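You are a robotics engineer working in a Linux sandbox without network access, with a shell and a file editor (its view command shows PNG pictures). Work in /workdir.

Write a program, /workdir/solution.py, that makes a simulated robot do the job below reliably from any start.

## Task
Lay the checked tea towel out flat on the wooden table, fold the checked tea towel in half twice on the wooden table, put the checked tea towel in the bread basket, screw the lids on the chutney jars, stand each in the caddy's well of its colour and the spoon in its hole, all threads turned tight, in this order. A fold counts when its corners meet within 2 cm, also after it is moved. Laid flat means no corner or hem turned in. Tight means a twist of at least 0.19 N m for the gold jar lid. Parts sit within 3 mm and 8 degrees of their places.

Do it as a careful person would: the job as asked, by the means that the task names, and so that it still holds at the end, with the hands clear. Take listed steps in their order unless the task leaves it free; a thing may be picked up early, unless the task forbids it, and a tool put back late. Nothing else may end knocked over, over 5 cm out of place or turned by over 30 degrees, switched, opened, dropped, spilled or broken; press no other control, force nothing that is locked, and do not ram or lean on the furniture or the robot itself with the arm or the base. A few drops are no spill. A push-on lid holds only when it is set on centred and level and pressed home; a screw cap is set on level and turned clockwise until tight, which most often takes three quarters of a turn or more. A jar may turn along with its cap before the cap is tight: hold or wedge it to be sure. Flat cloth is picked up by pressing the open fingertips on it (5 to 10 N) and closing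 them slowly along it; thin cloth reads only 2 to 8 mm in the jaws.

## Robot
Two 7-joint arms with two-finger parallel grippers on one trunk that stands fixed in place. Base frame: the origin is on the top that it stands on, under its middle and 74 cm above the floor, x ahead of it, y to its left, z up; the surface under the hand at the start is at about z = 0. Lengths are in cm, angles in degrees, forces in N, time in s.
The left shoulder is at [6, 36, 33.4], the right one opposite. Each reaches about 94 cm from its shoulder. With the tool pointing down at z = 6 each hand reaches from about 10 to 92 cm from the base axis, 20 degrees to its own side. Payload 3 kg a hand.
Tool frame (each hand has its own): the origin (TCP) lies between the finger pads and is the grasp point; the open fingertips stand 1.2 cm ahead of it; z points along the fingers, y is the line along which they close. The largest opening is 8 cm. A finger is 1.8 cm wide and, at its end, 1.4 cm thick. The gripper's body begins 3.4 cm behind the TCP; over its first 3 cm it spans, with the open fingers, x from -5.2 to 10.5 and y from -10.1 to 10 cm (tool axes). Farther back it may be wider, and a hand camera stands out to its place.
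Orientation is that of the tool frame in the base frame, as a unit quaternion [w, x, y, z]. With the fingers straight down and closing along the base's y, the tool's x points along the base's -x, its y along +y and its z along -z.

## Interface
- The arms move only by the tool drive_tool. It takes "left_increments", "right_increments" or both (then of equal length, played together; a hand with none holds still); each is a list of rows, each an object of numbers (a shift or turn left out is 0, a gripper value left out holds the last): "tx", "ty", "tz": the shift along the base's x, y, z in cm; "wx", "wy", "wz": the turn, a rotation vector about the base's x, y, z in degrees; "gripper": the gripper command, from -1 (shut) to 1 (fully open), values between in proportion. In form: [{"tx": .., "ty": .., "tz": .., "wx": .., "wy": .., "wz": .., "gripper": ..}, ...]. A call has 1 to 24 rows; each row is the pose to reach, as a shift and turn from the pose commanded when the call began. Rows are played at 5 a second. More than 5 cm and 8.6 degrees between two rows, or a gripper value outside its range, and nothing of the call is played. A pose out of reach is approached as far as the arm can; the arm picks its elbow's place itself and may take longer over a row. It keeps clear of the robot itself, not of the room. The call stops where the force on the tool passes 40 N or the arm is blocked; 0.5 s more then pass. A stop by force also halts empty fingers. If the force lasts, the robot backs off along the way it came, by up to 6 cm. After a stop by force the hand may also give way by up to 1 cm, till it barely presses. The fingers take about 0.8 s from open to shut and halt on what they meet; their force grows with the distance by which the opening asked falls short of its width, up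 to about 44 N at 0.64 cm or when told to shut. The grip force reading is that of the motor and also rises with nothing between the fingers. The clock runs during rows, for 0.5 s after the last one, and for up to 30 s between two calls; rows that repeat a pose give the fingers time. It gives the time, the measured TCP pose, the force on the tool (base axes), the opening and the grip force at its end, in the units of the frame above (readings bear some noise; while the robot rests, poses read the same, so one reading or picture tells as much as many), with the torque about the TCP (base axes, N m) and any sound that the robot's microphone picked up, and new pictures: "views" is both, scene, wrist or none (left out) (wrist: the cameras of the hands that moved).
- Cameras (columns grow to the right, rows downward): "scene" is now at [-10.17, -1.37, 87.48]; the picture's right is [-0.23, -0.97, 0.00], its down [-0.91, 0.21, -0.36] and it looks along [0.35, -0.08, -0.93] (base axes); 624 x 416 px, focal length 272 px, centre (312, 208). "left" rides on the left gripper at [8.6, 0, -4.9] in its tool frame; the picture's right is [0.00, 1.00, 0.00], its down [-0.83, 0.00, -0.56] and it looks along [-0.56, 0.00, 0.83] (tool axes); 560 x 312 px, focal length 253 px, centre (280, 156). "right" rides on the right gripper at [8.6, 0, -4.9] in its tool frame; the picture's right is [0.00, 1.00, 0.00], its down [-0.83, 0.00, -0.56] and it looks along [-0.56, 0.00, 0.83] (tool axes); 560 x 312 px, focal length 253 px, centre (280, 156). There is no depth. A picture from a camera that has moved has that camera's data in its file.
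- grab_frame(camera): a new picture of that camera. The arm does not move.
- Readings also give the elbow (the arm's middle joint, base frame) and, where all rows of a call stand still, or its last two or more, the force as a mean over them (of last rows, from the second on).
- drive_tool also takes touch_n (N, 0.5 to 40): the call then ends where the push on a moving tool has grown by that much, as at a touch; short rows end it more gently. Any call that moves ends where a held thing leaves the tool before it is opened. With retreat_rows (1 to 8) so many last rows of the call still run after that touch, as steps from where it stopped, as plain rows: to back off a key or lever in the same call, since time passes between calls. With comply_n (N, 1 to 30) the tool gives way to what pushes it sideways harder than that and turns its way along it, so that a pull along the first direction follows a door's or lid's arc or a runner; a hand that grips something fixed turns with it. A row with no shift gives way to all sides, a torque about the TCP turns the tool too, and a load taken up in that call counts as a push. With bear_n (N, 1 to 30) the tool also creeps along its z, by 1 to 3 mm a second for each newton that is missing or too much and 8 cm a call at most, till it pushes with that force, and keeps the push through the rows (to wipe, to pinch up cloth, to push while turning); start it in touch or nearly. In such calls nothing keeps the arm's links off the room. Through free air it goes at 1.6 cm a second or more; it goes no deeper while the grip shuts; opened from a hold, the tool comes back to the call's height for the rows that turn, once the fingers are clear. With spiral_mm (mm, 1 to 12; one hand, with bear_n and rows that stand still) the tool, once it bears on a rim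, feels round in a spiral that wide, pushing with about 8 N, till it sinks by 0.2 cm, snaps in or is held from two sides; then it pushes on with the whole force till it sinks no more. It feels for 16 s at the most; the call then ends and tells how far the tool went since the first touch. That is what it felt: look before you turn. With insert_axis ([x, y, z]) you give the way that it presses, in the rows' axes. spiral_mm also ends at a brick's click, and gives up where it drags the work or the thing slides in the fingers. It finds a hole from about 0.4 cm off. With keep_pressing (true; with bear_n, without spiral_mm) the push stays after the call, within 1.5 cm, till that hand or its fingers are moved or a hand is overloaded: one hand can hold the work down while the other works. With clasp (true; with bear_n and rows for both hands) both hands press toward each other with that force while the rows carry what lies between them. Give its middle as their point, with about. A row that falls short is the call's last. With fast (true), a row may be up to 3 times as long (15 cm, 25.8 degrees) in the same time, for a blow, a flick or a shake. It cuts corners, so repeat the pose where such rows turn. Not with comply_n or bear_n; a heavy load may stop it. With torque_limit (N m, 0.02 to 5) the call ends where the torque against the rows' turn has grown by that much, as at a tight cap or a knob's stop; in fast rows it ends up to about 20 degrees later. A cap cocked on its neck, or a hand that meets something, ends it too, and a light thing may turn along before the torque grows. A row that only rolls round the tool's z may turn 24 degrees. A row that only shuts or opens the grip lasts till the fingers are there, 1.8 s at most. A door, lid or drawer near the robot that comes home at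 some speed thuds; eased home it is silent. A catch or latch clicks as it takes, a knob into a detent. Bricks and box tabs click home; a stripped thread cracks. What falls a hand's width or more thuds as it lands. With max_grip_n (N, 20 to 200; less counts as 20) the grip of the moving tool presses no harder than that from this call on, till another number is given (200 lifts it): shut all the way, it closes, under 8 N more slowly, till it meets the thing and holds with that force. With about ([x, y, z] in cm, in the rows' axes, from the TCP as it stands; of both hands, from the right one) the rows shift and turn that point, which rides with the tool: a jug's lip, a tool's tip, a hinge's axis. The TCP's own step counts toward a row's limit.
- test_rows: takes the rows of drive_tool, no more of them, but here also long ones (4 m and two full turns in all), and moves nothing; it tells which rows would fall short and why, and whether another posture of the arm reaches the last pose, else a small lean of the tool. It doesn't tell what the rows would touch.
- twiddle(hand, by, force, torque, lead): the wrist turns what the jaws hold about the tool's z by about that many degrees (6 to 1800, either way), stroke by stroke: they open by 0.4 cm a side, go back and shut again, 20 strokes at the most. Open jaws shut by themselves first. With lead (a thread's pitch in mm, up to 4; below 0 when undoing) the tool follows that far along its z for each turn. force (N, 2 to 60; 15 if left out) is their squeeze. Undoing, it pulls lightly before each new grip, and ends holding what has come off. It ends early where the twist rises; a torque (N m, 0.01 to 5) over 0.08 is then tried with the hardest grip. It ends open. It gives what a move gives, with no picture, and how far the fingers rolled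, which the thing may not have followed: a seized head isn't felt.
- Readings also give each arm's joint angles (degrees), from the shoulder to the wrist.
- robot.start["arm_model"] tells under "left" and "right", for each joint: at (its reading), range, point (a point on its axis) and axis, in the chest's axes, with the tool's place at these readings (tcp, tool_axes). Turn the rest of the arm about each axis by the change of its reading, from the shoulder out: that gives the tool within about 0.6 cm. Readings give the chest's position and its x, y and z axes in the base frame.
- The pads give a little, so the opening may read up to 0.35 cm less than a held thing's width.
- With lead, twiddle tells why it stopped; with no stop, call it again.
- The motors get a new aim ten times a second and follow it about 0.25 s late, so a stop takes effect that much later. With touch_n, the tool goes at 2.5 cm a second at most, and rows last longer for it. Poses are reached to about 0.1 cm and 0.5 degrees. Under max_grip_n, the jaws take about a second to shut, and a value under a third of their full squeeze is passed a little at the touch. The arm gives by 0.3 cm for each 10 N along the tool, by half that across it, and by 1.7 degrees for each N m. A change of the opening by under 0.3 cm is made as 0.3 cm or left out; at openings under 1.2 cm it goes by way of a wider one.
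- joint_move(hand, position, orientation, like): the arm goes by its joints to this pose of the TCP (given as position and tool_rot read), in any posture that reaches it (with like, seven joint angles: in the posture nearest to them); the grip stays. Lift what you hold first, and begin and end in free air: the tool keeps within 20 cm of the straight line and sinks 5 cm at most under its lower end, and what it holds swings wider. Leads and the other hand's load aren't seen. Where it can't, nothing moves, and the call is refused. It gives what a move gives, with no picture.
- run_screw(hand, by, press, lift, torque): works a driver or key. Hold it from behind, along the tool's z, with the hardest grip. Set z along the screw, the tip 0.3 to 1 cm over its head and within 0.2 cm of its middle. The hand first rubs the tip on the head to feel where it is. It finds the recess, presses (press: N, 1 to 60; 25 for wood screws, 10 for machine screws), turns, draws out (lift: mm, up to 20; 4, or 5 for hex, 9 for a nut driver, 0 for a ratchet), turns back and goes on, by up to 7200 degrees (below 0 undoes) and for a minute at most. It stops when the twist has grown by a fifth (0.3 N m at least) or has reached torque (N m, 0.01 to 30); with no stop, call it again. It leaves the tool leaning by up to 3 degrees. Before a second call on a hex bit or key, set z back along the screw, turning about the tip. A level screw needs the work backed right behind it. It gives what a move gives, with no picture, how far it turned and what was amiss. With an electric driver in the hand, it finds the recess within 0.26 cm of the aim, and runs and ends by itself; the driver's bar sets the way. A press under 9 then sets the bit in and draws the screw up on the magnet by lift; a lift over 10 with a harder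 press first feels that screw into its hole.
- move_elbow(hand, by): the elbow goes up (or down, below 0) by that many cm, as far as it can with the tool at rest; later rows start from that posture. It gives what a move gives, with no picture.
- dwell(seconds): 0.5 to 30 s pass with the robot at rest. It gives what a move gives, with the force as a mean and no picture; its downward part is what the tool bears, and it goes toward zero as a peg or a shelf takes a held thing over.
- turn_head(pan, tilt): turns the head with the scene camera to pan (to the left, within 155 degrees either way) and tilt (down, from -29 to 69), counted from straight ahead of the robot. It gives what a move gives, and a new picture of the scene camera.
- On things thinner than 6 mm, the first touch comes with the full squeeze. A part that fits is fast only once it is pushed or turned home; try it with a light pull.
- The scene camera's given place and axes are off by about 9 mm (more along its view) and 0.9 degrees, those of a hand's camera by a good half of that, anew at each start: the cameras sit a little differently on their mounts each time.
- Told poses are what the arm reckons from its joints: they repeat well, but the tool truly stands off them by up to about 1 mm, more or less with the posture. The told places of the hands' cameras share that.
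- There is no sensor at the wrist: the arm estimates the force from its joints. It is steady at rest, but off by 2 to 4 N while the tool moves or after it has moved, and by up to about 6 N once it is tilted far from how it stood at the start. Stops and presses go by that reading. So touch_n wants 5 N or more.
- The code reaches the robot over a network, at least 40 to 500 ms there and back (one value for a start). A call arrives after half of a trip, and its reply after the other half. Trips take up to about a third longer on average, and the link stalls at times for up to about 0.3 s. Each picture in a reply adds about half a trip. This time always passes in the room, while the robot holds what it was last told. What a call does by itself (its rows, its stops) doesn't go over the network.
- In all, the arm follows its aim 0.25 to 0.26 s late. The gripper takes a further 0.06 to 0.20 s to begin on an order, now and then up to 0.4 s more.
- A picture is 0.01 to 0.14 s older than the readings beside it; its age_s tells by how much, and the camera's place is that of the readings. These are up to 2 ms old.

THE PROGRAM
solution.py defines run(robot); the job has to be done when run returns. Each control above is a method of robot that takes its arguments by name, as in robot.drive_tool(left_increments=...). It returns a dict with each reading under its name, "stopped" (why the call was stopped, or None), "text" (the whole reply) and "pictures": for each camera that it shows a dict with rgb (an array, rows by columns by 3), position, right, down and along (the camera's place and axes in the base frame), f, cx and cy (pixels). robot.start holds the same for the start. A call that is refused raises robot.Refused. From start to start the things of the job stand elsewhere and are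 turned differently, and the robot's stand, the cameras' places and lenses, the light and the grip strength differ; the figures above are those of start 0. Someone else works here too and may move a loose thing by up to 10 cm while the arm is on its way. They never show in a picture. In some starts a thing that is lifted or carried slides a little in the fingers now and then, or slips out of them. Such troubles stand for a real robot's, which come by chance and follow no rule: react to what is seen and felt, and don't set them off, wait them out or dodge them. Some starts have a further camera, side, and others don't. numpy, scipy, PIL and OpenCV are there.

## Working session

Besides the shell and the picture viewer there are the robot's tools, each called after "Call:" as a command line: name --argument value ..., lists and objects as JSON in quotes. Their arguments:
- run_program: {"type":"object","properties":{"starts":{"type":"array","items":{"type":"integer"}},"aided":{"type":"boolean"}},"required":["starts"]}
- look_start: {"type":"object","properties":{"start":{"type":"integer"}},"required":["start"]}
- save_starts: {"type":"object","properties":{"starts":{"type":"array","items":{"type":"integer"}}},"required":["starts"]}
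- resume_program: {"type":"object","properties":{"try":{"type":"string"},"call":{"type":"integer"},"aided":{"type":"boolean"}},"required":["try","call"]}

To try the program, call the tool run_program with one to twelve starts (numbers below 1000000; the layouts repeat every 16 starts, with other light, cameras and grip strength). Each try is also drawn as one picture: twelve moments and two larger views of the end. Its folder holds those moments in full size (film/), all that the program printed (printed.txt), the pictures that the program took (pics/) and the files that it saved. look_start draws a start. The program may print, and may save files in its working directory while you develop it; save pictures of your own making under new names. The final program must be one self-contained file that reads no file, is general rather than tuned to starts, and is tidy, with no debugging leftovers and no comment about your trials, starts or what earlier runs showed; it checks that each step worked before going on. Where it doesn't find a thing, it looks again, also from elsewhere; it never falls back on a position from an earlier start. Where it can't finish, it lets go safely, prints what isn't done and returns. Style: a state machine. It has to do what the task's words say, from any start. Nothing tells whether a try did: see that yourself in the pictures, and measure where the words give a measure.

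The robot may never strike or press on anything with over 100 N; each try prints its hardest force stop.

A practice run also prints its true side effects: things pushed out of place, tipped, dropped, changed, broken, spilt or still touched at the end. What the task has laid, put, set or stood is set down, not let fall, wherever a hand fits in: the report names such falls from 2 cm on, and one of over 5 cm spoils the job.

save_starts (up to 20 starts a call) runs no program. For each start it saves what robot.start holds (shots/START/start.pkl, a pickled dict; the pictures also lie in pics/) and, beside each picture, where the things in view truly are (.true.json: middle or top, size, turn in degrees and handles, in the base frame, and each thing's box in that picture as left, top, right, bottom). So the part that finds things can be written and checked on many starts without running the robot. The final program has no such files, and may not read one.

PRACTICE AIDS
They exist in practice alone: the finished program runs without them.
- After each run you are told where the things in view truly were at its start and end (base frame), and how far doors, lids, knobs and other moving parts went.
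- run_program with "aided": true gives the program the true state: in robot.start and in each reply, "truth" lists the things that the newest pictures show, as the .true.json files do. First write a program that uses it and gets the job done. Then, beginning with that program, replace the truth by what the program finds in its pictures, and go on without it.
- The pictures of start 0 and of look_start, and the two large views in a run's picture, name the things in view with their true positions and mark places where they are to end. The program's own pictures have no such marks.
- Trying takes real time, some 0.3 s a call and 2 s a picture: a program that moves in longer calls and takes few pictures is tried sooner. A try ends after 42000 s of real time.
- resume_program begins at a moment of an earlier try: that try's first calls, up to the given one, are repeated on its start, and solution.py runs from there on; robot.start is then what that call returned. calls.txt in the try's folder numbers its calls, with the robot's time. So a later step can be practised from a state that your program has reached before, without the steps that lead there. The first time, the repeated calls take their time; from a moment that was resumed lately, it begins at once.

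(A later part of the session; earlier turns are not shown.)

View /tmp/m.png

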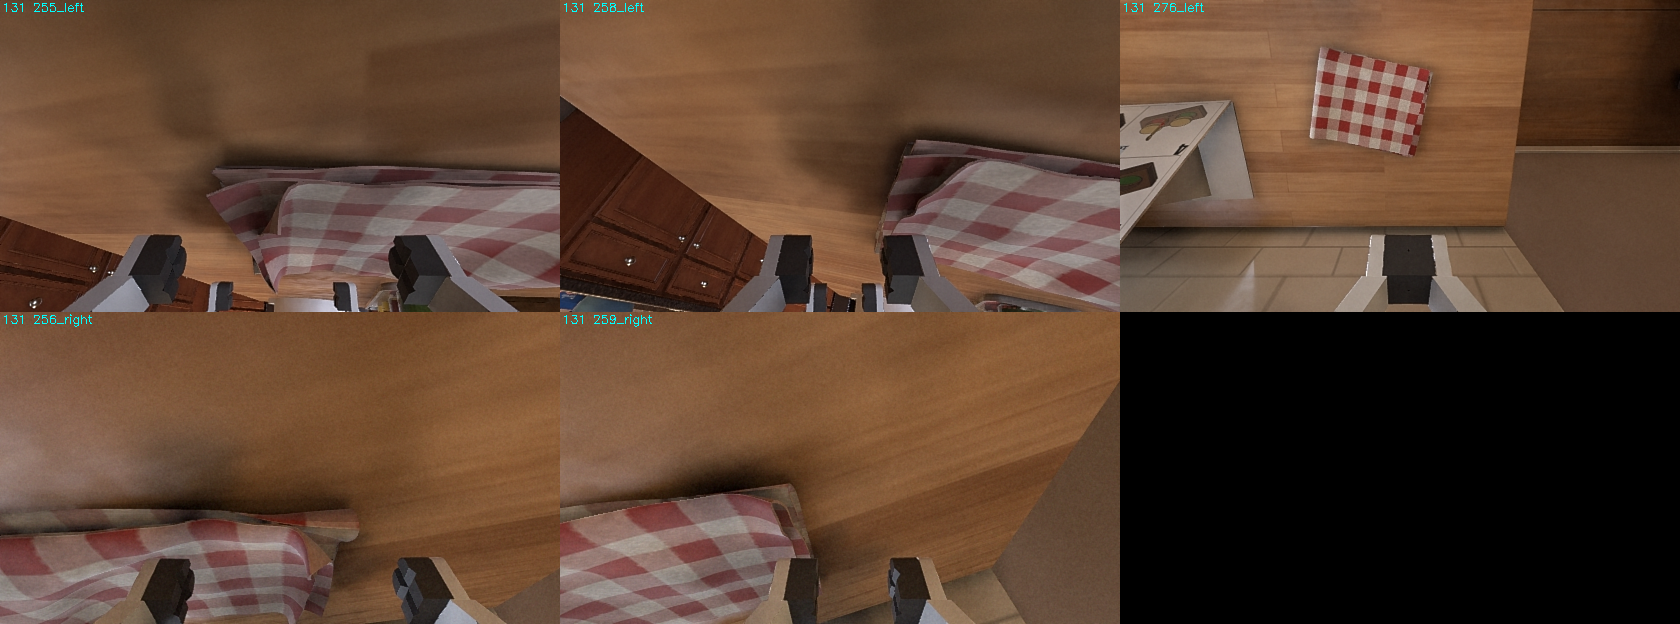

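```bash
cd /workdir; wc -l src/*.py; ls dev | head -100
```

```text
  192 src/a_base.py
   97 src/b_view.py
  202 src/c_parts.py
  181 src/d_towel.py
   36 src/e_basket.py
  170 src/f_robot.py
  538 src/g_towel.py
  396 src/h_jars.py
   38 src/z_main.py
 1850 total
build.sh
c1.py
cam.py
clib.py
data.py
dbg.py
env.py
f2.py
f2pics.py
f3.py
f4.py
f5.py
f6.py
f7.py
f8.py
f9.py
flib.py
fold.py
full.py
h6.pkl
j1.py
j2.py
j3.py
kin.py
l.sh
l6.pkl
last.sh
leaf.py
lg.sh
lib0.py
ls.sh
m2.py
m6.pkl
mont.py
montr.py
mv.py
r.sh
r1.py
r2.py
r3.py
r4.py
r5.py
reach.py
resume.txt
seq.py
shelf.py
side.py
spy.py
t1.py
t10.py
t11.py
t11lib.py
t12.py
t13.py
t14.py
t15.py
t16.py
t17.py
t18.py
t19.py
t2.py
t20.py
t21.py
t22.py
t22lib.py
t23.py
t24.py
t25.py
t26.py
t27.py
t28.py
t29.py
t3.py
t4.py
t5.py
t6.py
t7.py
t8.py
t9.py
tp.py
trail.py
v1.py
v10.py
v2.py
v3.py
v4.py
v5.py
v6.py
v7.py
v8.py
v9.py
variant.txt
x1.py
zoom.py
```

```bash
cd /workdir; sed -n 1,420p src/g_towel.py
```

```text
# ---------------------------------------------------------------- the towel

CLEAR_AREA = vec(57.0, 29.2)  # the middle of the free part of the table that both hands reach
HANG_HEIGHT = 53.0
EDGE_INSET, EDGE_OPENING = 3.9, 4.5  # how far inside an edge the inner finger is set, and the jaws' opening
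CRUMPLED, FLAT, HALVED, QUARTERED, IN_BASKET = range(5)
SIZE = {FLAT: (WIDTH, LENGTH), HALVED: (WIDTH / 2 + 0.5, LENGTH + 0.3), QUARTERED: (WIDTH / 2 + 0.6, LENGTH / 2 + 0.6)}
LAYERS = {FLAT: 1, HALVED: 2, QUARTERED: 4}
PLACE = {FLAT: vec(43.7, 10.0), HALVED: vec(61.9, 12.9)}  # where the corner with the least room round it should lie
LEEWAY = {FLAT: vec(0.7, 0.9), HALVED: vec(0.7, 0.5)}
FLAP = 4.3  # how much cloth a fold takes into the jaws


def abreast(span, stations):
    """Paths for both hands side by side along y, from stations (x, y of the middle, z, tilt toward +x, lean).

    The lean tips the right hand, and with it its camera, over the towel and away from what stands beside it.
    """
    return {"left": [pose((x, y + span / 2), z, -90, 0, tilt) for x, y, z, tilt, _ in stations],
            "right": [pose((x, y - span / 2), z, 90, -lean, -tilt) for x, y, z, tilt, lean in stations]}


def hanging_from(xy, z=HANG_HEIGHT):
    """The left hand's pose for holding the towel up over a place, leaning outward to keep the wrist low."""
    return pose(xy, z, heading(np.asarray(xy) - SHOULDER["left"]), 50 * z / HANG_HEIGHT)


def across_corner(corner, opening):
    """The grasp that closes across a corner's axis, with both fingers on the cloth."""
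    return pose(corner.xy + (opening - 1.2) * toward(corner.inward), 0, corner.inward)


def along_edge(corner, side, offset=2.0):
    """The grasp that gathers an edge next to its corner; `side` is 1 for the corner's left edge, -1 for its right."""
    along, inward = corner.inward + 45 * side, corner.inward - 45 * side
    return pose(corner.xy + offset * toward(along) + (EDGE_INSET - EDGE_OPENING / 2) * toward(inward), 0, along)


def near_grasp(hand, corner):
    """The grasp at this hand's end of an edge that faces the robot."""
    return along_edge(corner, 1 if hand == "right" else -1)


class FoldPlan(NamedTuple):
    """How one of the two folds is made."""
    length: float  # from the edge that is taken to the one that stays
    breadth: float
    holds: dict  # for each hand: how far left of the middle it holds, its lean, and a factor on its heights
    top: float  # the lift to this height draws the edge that stays within reach,
    far: float  # about so far from where the other one lay; the more cloth the jaws have taken, the nearer it comes
    swerve: float  # how far to the left the hands go as they lift
    loop: float  # how much more cloth the crease takes up than in a single layer
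    drift: float  # how far to the right the upper half spreads as it is laid down


FOLD_PLANS = {
    FLAT: FoldPlan(WIDTH, LENGTH, {"left": (18.5, 0, 0.96), "right": (-17.5, -15, 1.0)}, 18.5, 20.1, 0.0, 0.0, 0.0),
    HALVED: FoldPlan(LENGTH, 15.45, {"left": (-6.4, 22, 1.0), "right": (6.2, 14, 1.0)}, 26.5, 21.1, 2.5, 0.6, 0.6)}


class Fold:
    """Places the hands for a fold. Distances count from `origin` along `way`, toward the edge that stays."""

    def __init__(self, origin, way, plan):
        self.origin, self.way, self.holds = origin, way, plan.holds

    def point(self, along, left=0.0):
        return self.origin + np.multiply.outer(along, self.way) + np.multiply.outer(left, left_of(self.way))

    def pose(self, hand, along, z, aside=0.0):
        side, lean, factor = self.holds[hand]
        xy = self.point(along, side + aside)
        return pose(xy, factor * z, nearest_turn(heading(-side * left_of(self.way)), mid_yaw(hand, xy)), lean)

    def paths(self, stations):
        return {hand: [self.pose(hand, *station) for station in stations] for hand in HANDS}


class TowelWork:
    """States for the towel. Each one returns the state that follows.

    The towel is hung from one corner to find the opposite one, stretched between these two to bring
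    out a third, and spread from a long edge. Both hands fold it, and the right one trails it into the basket.
    """

    def __init__(self, worker):
        self.worker = worker
        self.stage = CRUMPLED
        self.towel = None
        self.box = None
        self.basket = None
        self.laid = False  # whether the towel lies as `lay_flat` left it
        self.crease = -90.0  # the heading from the folded towel's middle to its last crease
        self.insets = itertools.cycle((2.7, 3.2, 2.3))  # how far inside that crease the inner finger is set
        overview = Towel(View(worker.reading["pictures"]["scene"], Lens()), vec(37, -20), 55, last_row=np.inf)
        self.place = overview.centre if overview.found else CLEAR_AREA  # where the towel was last seen

    def undone(self):
        return ["laying the towel flat", "folding the towel once", "folding the towel again",
                "putting the towel in the basket"][self.stage:]

    # ---- looking

    def look(self, hand, xy, height, reach=32.0):
        """The towel as seen from above a place."""
        yaws = [0.0] if norm(xy - CLEAR_AREA) < 1 else heading(xy - SHOULDER[hand]) + vec(0, -40, 40)
        self.worker.travel(hand, [view_pose(xy - height * math.tan(math.radians(27.5 + lean)) * toward(yaw), height, yaw, lean)
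                                  for lean in (-18.5, -5, 10) for yaw in yaws], over=14.0)
        return Towel(self.worker.view(hand), xy, reach)

    def look_over(self, xy):
        """The towel as seen over a place by the hand on that side, with the other one out of the way."""
        if xy[1] < -34:
            self.worker.park("left")
            return Towel(self.worker.look_down("right", xy, 42, -26.0, over=22.0), xy)
        self.worker.park("right")
        return self.look("left", CLEAR_AREA if norm(xy - CLEAR_AREA) < 12 else xy, 47 if xy[1] > 0 else 38)

    def find_towel(self):
        """Looks from one place after another till a picture shows all of the towel."""
        places = [self.place, CLEAR_AREA, vec(35, 0), vec(28, -22), vec(35, -55), vec(30, 30)]
        for _ in range(9):
            xy = places.pop(0)
            with contextlib.suppress(OutOfReach):
                towel = self.look_over(xy)
                if towel.found and towel.area > 60:
                    self.towel, self.place = towel, towel.centre
                    if towel.whole or norm(towel.centre - xy) < 3:
                        return towel
                    places.insert(0, towel.centre)
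            places.append(xy)
        raise Setback("the towel is not to be seen")

    def look_at_basket(self):
        """Looks down from one place after another till the basket is seen from above; returns that view."""
        places = [vec(25, -55), vec(30, -75), vec(30, -30), vec(50, -70)]
        places = places if self.basket is None else [self.basket.centre] + places
        while places:
            xy = places.pop(0)
            with contextlib.suppress(OutOfReach):
                view = self.worker.look_down("right", xy, 42, -26.0, over=22.0)
                self.basket = find_basket(view, xy, 22)
                if self.basket is not None:
                    return view
        raise Setback("the basket is not to be seen")

    def look_close(self, hand):
        """The towel as the hand sees it from over its grasp; it has to lie where it was seen before."""
        here = self.worker.pose(hand)[:2]
        towel = Towel(self.worker.view(hand), here, 16.0)
        if towel.found:
            gaps = np.linalg.norm(towel.rim[::3, None] - self.towel.outline[::3], axis=2).min(axis=1)
            if len(gaps) and np.percentile(gaps, 60) < 1.2:
                return towel
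        raise Setback("the towel is no longer where it was")

    def confirm(self, hand, corner):
        """The same corner as the hand's camera sees it from close by."""
        return next((seen for seen in self.look_close(hand).corners() if norm(seen.xy - corner.xy) < 2.0), corner)

    def misfit(self, stage):
        """How far the towel's outline is from the rectangle that it makes at this stage."""
        self.box, stray = self.towel.rectangle()
        size = vec(self.box.depth, self.box.breadth)
        return max(stray, *np.abs((np.sort(size) if stage == QUARTERED else size) - SIZE[stage]))

    def way_back(self):
        """The shift that brings the flat or halved towel to its place."""
        return PLACE[self.stage] - self.box.corners()[0 if self.stage == FLAT else 3]

    def near_edge(self):
        """The true corners of a long edge that faces the robot, one for each hand, or None."""
        for right, left in itertools.permutations(self.towel.corners(), 2):
            along = heading(left.xy - right.xy)
            turns = (nearest_turn(right.inward - along + 45, 0), nearest_turn(left.inward - along + 135, 0))
            if LENGTH - 3.5 < norm(left.xy - right.xy) < LENGTH + 1 and abs(along - 90) < 30 and max(map(abs, turns)) < 33:
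                return {"left": left, "right": right}
        return None

    def free_corner(self, hand):
        """A corner of the towel, or else one of its tips, that this hand can pinch; or None."""
        towel = self.towel
        tips = [towel.tip(toward(heading(vec(55, 10) - towel.centre) + turn)) for turn in (0, 60, -60, 120, -120, 180)]
        return next((corner for corner in towel.uppermost(towel.corners(0.6)) + tips if norm(corner.xy - SHOULDER[hand]) > 42
                     and self.placed(hand, across_corner(corner, 5.0)) is not None), None)

    # ---- handling

    def placed(self, hand, grasp):
        """The grasp within the wrist's range, leant and turned as little as keeps the hand clear; or None."""
        middle = mid_yaw(hand, grasp)
        yaws = np.clip(nearest_turn(grasp[3], middle) + vec(0, 15, -15, 30, -30), middle - YAW_RANGE + 8, middle + YAW_RANGE - 8)
        options = [pose(grasp, 1.3, yaw, lean) for yaw in yaws for lean in (0, -8, -15, -25)]
        return next((p for p in options if self.worker.is_free(p) and 33 < norm(p[:2] - SHOULDER[hand]) < 78), None)

    def hover(self, grasps, opening):
        """Brings the hands over their grasps; returns these as the hands can take them."""
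        grasps = {hand: self.placed(hand, p) for hand, p in grasps.items()}
        if any(p is None for p in grasps.values()):
            raise Setback("there is no room for the hand at the towel")
        for hand in sorted(grasps):
            self.worker.travel(hand, at_height(grasps[hand], 13), over=13, opening=opening)
        return grasps

    def pinch_corner(self, hand, corner):
        """Pinches a corner across its axis, a little wider and farther in after each miss."""
        for opening in (5.0, 5.5, 6.0):
            grasp = self.hover({hand: across_corner(corner, opening)}, opening)[hand]
            corner = self.confirm(hand, corner)
            if self.worker.pinch({hand: pose(across_corner(corner, opening), *grasp[2:])}, opening):
                return
        raise Setback("the towel's corner could not be pinched")

    def pinch_edges(self, corners, grasp_at):
        """Pinches next to these corners, given for each hand. A hand that misses tries again, wider."""
        grasps = self.hover({hand: grasp_at(hand, corner) for hand, corner in corners.items()}, EDGE_OPENING)
        grasps = {hand: pose(grasp_at(hand, self.confirm(hand, corners[hand])), *p[2:]) for hand, p in grasps.items()}
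        for extra in (0.0, 0.5, 1.0):
            if self.worker.pinch(grasps, EDGE_OPENING + extra):
                return
            grasps = {hand: p for hand, p in grasps.items() if not self.worker.has_cloth(hand)}
        raise Setback("the towel could not be pinched")

    def span(self):
        return norm(self.worker.pose("left")[:2] - self.worker.pose("right")[:2])

    def tauten(self, longest):
        """Draws the left hand away from the right till the cloth pulls; returns how far apart they end."""
        worker = self.worker
        left, right = worker.pose("left"), worker.pose("right")
        if not worker.move(left=pose((left[0], right[1] + longest), *left[2:]), step=0.4, opening=0, touch_n=6):
            worker.move(left=shifted(worker.pose("left"), (0, -1.0)), opening=0)
        worker.check_cloth(*HANDS)
        return self.span()

    def slide(self, xy, shift, layers):
        """Presses the left hand's open fingertips on the towel here and draws it along."""
        worker = self.worker
        yaws = nearest_turn(heading(shift), mid_yaw("left", xy), 180) + vec(0, 30, -30, 60, -60, 90, -90)
        presses = [pose(xy, 0, yaw, 15 * math.cos(math.radians(yaw))) for yaw in yaws]
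        presses = [at_height(p, contact_height(p, layers) - 0.3) for p in presses]
        press = next((p for p in presses if worker.is_free(p, 8.0) and worker.is_free(shifted(p, shift), 8.0)), None)
        if press is None:
            raise Setback("there is no room for the hand at the towel")
        worker.travel("left", at_height(press, 3), over=12, opening=8.0)
        worker.move(left=press, step=0.3)
        count = min(MAX_ROWS, math.ceil(norm(shift) / 0.7))
        worker.play({"left": [dict(zip(ROW_KEYS, shift * i / count)) for i in range(1, count + 1)]})
        worker.move(left=shifted(worker.pose("left"), -unit(shift), 10))
        self.place = self.place + shift

    def fold_over(self, way):
        """Takes the edge from which `way` points into the towel, and lays it on the opposite one.

        Returns the fold, counted from where the edges meet.
        """
        worker, stage, plan = self.worker, self.stage, FOLD_PLANS[self.stage]
        half, swerve = plan.length / 2, plan.swerve
        fold = Fold(self.box.centre - half * way, way, plan)
        self.take_edge(fold)
        self.stage = CRUMPLED
        worker.carry(**fold.paths([(FLAP, 8, 0.3 * swerve), (2.5, 0.6 * plan.top, swerve), (2.0, plan.top, swerve)]), step=2.5)
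        worker.carry(**fold.paths([(plan.far - half, plan.top - 4.0, swerve)]), step=2.0)
        edge, way = self.far_edge(fold.point(plan.far), way, plan.breadth)
        flap = FLAP + float(np.clip(0.8 * (fold.point(plan.far) - edge) @ fold.way, -1.5, 1.5))
        fold, radius = Fold(edge + plan.drift * left_of(way), way, plan), half - flap - plan.loop
        arc = [(along * radius - half, FINGERTIP + up * radius) for along, up in ((0.12, 1.14), (0.43, 0.94), (0.78, 0.48))]
        worker.carry(**fold.paths(arc + [(-flap - 0.9, 4.4), (-flap - 0.2, 3.1)]), step=2.0)
        self.wipe_open(fold, flap, 2 * LAYERS[stage])
        self.stage, self.place = stage + 1, fold.point(-half / 2)
        self.press_corner(fold, -plan.breadth / 2)
        return fold

    def take_edge(self, fold):
        """Scoops up all layers next to both ends of the edge that is to be folded over."""
        worker, missing = self.worker, HANDS
        if not all(worker.is_free(fold.pose(hand, FLAP - 2.75, FINGERTIP)) for hand in HANDS):
            raise Setback("there is no room for the hands at the towel")
        for hand, z in zip(HANDS, (13, 8)):
            worker.travel(hand, fold.pose(hand, FLAP - 2.75, z), over=z + 2, opening=5.5)
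        self.look_close("left")
        for _ in range(3):
            worker.scoop({hand: fold.pose(hand, FLAP, 0) for hand in missing}, -fold.way, 5.5, LAYERS[self.stage])
            missing = [hand for hand in missing if not worker.has_cloth(hand) or self.left_lying(hand, fold)]
            if not missing:
                return
        raise Setback("the pinch did not take all layers")

    def left_lying(self, hand, fold):
        """Tells whether cloth still lies on the table where this hand has scooped it up."""
        view, (along, left) = self.worker.view(hand), np.meshgrid(np.linspace(1.0, 2.4, 6), np.linspace(-0.8, 0.8, 6))
        inside, outside = (woodiness(*view.tint(view.sample(fold.point(along - back, left + fold.holds[hand][0]), PLY)))
                           for back in (0, 4))
        return np.mean(inside < np.median(outside) - 0.12) > 0.25

    def far_edge(self, guess, way, breadth):
        """The middle of the edge that trails on the table, and the way toward it; each camera gives what is near it."""
        points = [np.empty((0, 2))]
        for hand in HANDS:
            towel = Towel(self.worker.view(hand), guess, breadth / 2 + 12, z=0.25, last_row=np.inf)
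            if towel.found:
                points.append(towel.rim[np.abs((towel.rim - self.worker.pose(hand)[:2]) @ left_of(way)) < 19])
        return fit_end(np.concatenate(points), guess, way, breadth)

    def wipe_open(self, fold, flap, layers):
        """Lets go of a folded-over edge. The trailing finger catches its turned-back hem, lifts it over and presses it.

        A step gives that finger's place from where the cloth was pinned, its height over the cloth and the jaws' opening.
        """
        back_off = [(-0.9, 1.3, 2.0), (-1.5, 1.3, 4.0), (-2.0, 1.3, 6.0)] + [(-2.2, 1.3, 8.0)] * 4
        stroke = [(-2.2, 0.6), (-2.2, 0.25), (-1.4, 0.2), (-0.6, 0.2), (0.2, 0.2), (0.9, 0.25), (1.6, 0.4), (2.3, 0.7),
                  (3.0, 0.95), (3.7, 0.9), (4.2, 0.6)] + [(FLAP, up) for up in (0.25, 0.0, -0.2, -0.28, 1.0, 3.0)]

        def at(hand, along, up, width):
            roll = np.interp(along, (0.2, 3.0), (4, 13))
            p = fold.pose(hand, along + np.interp(along, (0, FLAP), (-flap, -FLAP)) + width / 2, 0)
            slope = math.sin(math.radians(roll))
            z = contact_height(p, layers) + up + (width / 2 + 1.4) * slope
            return tipped(shifted(p, -FINGERTIP * slope * fold.way, z), fold.way, roll)

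        for steps in (back_off, [(along, up, np.clip(6.3 - along, 2.7, 8.0)) for along, up in stroke]):
            self.worker.play_grips({hand: [self.worker.pose(hand)] + [at(hand, *step) for step in steps] for hand in HANDS},
                                   [step[2] for step in steps])
        self.worker.move(**{hand: shifted(self.worker.pose(hand), -3 * fold.way, 8) for hand in HANDS})

    def press_corner(self, fold, side):
        """Strokes down the corner that lies so far left of the middle of the edge just laid, with shut fingers."""
        worker, way = self.worker, fold.way
        press = pose(fold.point(-1.0, side - math.copysign(1.0, side)), 0, heading(way) - 90)
        press[2] = contact_height(press, LAYERS[self.stage])
        worker.park("right")
        worker.travel("left", shifted(press, -2.6 * way, 3), over=10, opening=0)
        worker.move(left=[shifted(press, -2.4 * way, 0.7), shifted(press, z=0.25)], step=1.0)
        worker.move(left=[shifted(press, z=-0.2), shifted(press, z=0.4)], step=0.3)
        worker.lift("left", 8)

    # ---- states

    def survey(self):
        """Looks at the towel and picks the step that brings it on from how it lies."""
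        towel = self.find_towel()
        if self.stage < HALVED or self.misfit(self.stage) > 2.2:
            self.stage = FLAT if self.misfit(FLAT) < 1.0 and towel.evenness(self.box) > 0.78 else CRUMPLED
        if self.stage == QUARTERED:
            return self.put_in_basket
        if self.stage != CRUMPLED:
            if (np.abs(self.way_back()) > LEEWAY[self.stage]).any():
                return self.bring_back
            return self.fold_once if self.stage == FLAT else self.fold_again
        if self.laid and self.misfit(FLAT) < 3.5 and self.box.point(self.box.depth / 2, 0)[0] < 72:
            return self.smooth
        edge = self.near_edge()
        if edge and not self.laid and all(self.placed(hand, near_grasp(hand, edge[hand])) is not None for hand in HANDS):
            return self.lay_flat
        return self.hang_from_corner

    def fetch(self):
        """Draws a towel that the left hand cannot reach toward the middle of the table."""
        worker = self.worker
        corner = self.free_corner("right")
        if corner is None:
            raise Setback("the towel lies out of reach")
        worker.park("left")
        self.pinch_corner("right", corner)
        held = worker.pose("right")
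        worker.carry(right=[at_height(held, 14), pose((39, max(held[1], -30)), 16, 0), pose((41, 2), 4, 45)])
        worker.release(["right"])
        self.place = vec(38, -12)
        return self.survey

    def hang_from_corner(self):
        """Lifts the towel by one corner and trails it down, so that the opposite corner comes to lie at its end."""
        worker, towel = self.worker, self.towel
        corner = self.free_corner("left")
        if corner is None:
            return self.fetch
        worker.park("right")
        self.pinch_corner("left", corner)
        start, held = vec(42, -14), worker.pose("left")
        over = np.clip(towel.centre, (34, -24), (49, 36))
        worker.carry(left=[at_height(held, 8), hanging_from((held[:2] + over) / 2, 26), hanging_from(over),
                           hanging_from((41, (over[1] + start[1]) / 2)), hanging_from(start)], step=4.0)
        self.place, self.laid = CLEAR_AREA, False
        worker.carry(left=[hanging_from((43, -8), 41), pose((47, 16), 27, -70, 20), pose((54, 51), 14, -90)], step=3.0)
        return self.stretch_diagonal

    def stretch_diagonal(self):
        """Takes the towel's end with the right hand and lays it down from its diagonal, the side corners trailing."""
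        worker = self.worker
        self.towel = self.look("right", vec(49, 18), 32)
        if not self.towel.found:
            raise Setback("the towel's end is not to be seen")
        self.pinch_corner("right", self.towel.tip(vec(0, -1)))
        worker.carry(**abreast(32, [(48, 29, 18, 0, 0), (47, 24, 31, 0, 0)]))
        span = self.tauten(45)
        y = 8.0 + span / 2
        worker.carry(**abreast(span, [(56, y, 31, 25, 15), (71, y, 31, 55, 15)]), step=4.0)
        paths = abreast(span, [(71, y, 25, 55, 20), (65, y, 21, 40, 20), (55, y, 12, 15, 15), (45, y, 4.5, 0, 5)])
        paths["left"].append(pose((41, 47), 3, -90))
        paths["right"].append(pose((40, 7), 3, 90))
        worker.carry(**paths, step=2.5)
        worker.release(["left"])
        return self.spread_from_edge

    def spread_from_edge(self):
        """Takes the other end of the long edge that the right hand holds, and spreads the towel from that edge.

        That edge has to lie uppermost, or the other half of the towel would hang over it.
        """
        worker = self.worker
        self.towel = towel = self.look("left", CLEAR_AREA, 47)
        held = worker.pose("right")[:2]
        corners = [corner for corner in towel.uppermost(towel.corners()) if corner.xy[0] > held[0] + 8] if towel.found else []
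        if not corners or not 31.5 < norm(corners[0].xy - held) < 40 or towel.skew(corners[0]) > 8:
            worker.release(["right"])
            return self.survey
        short_side = -math.copysign(1, nearest_turn(heading(held - corners[0].xy) - corners[0].inward, 0))
        self.pinch_edges({"left": corners[0]}, lambda _, corner: shifted(along_edge(corner, short_side, 1.3), yaw=180))
```

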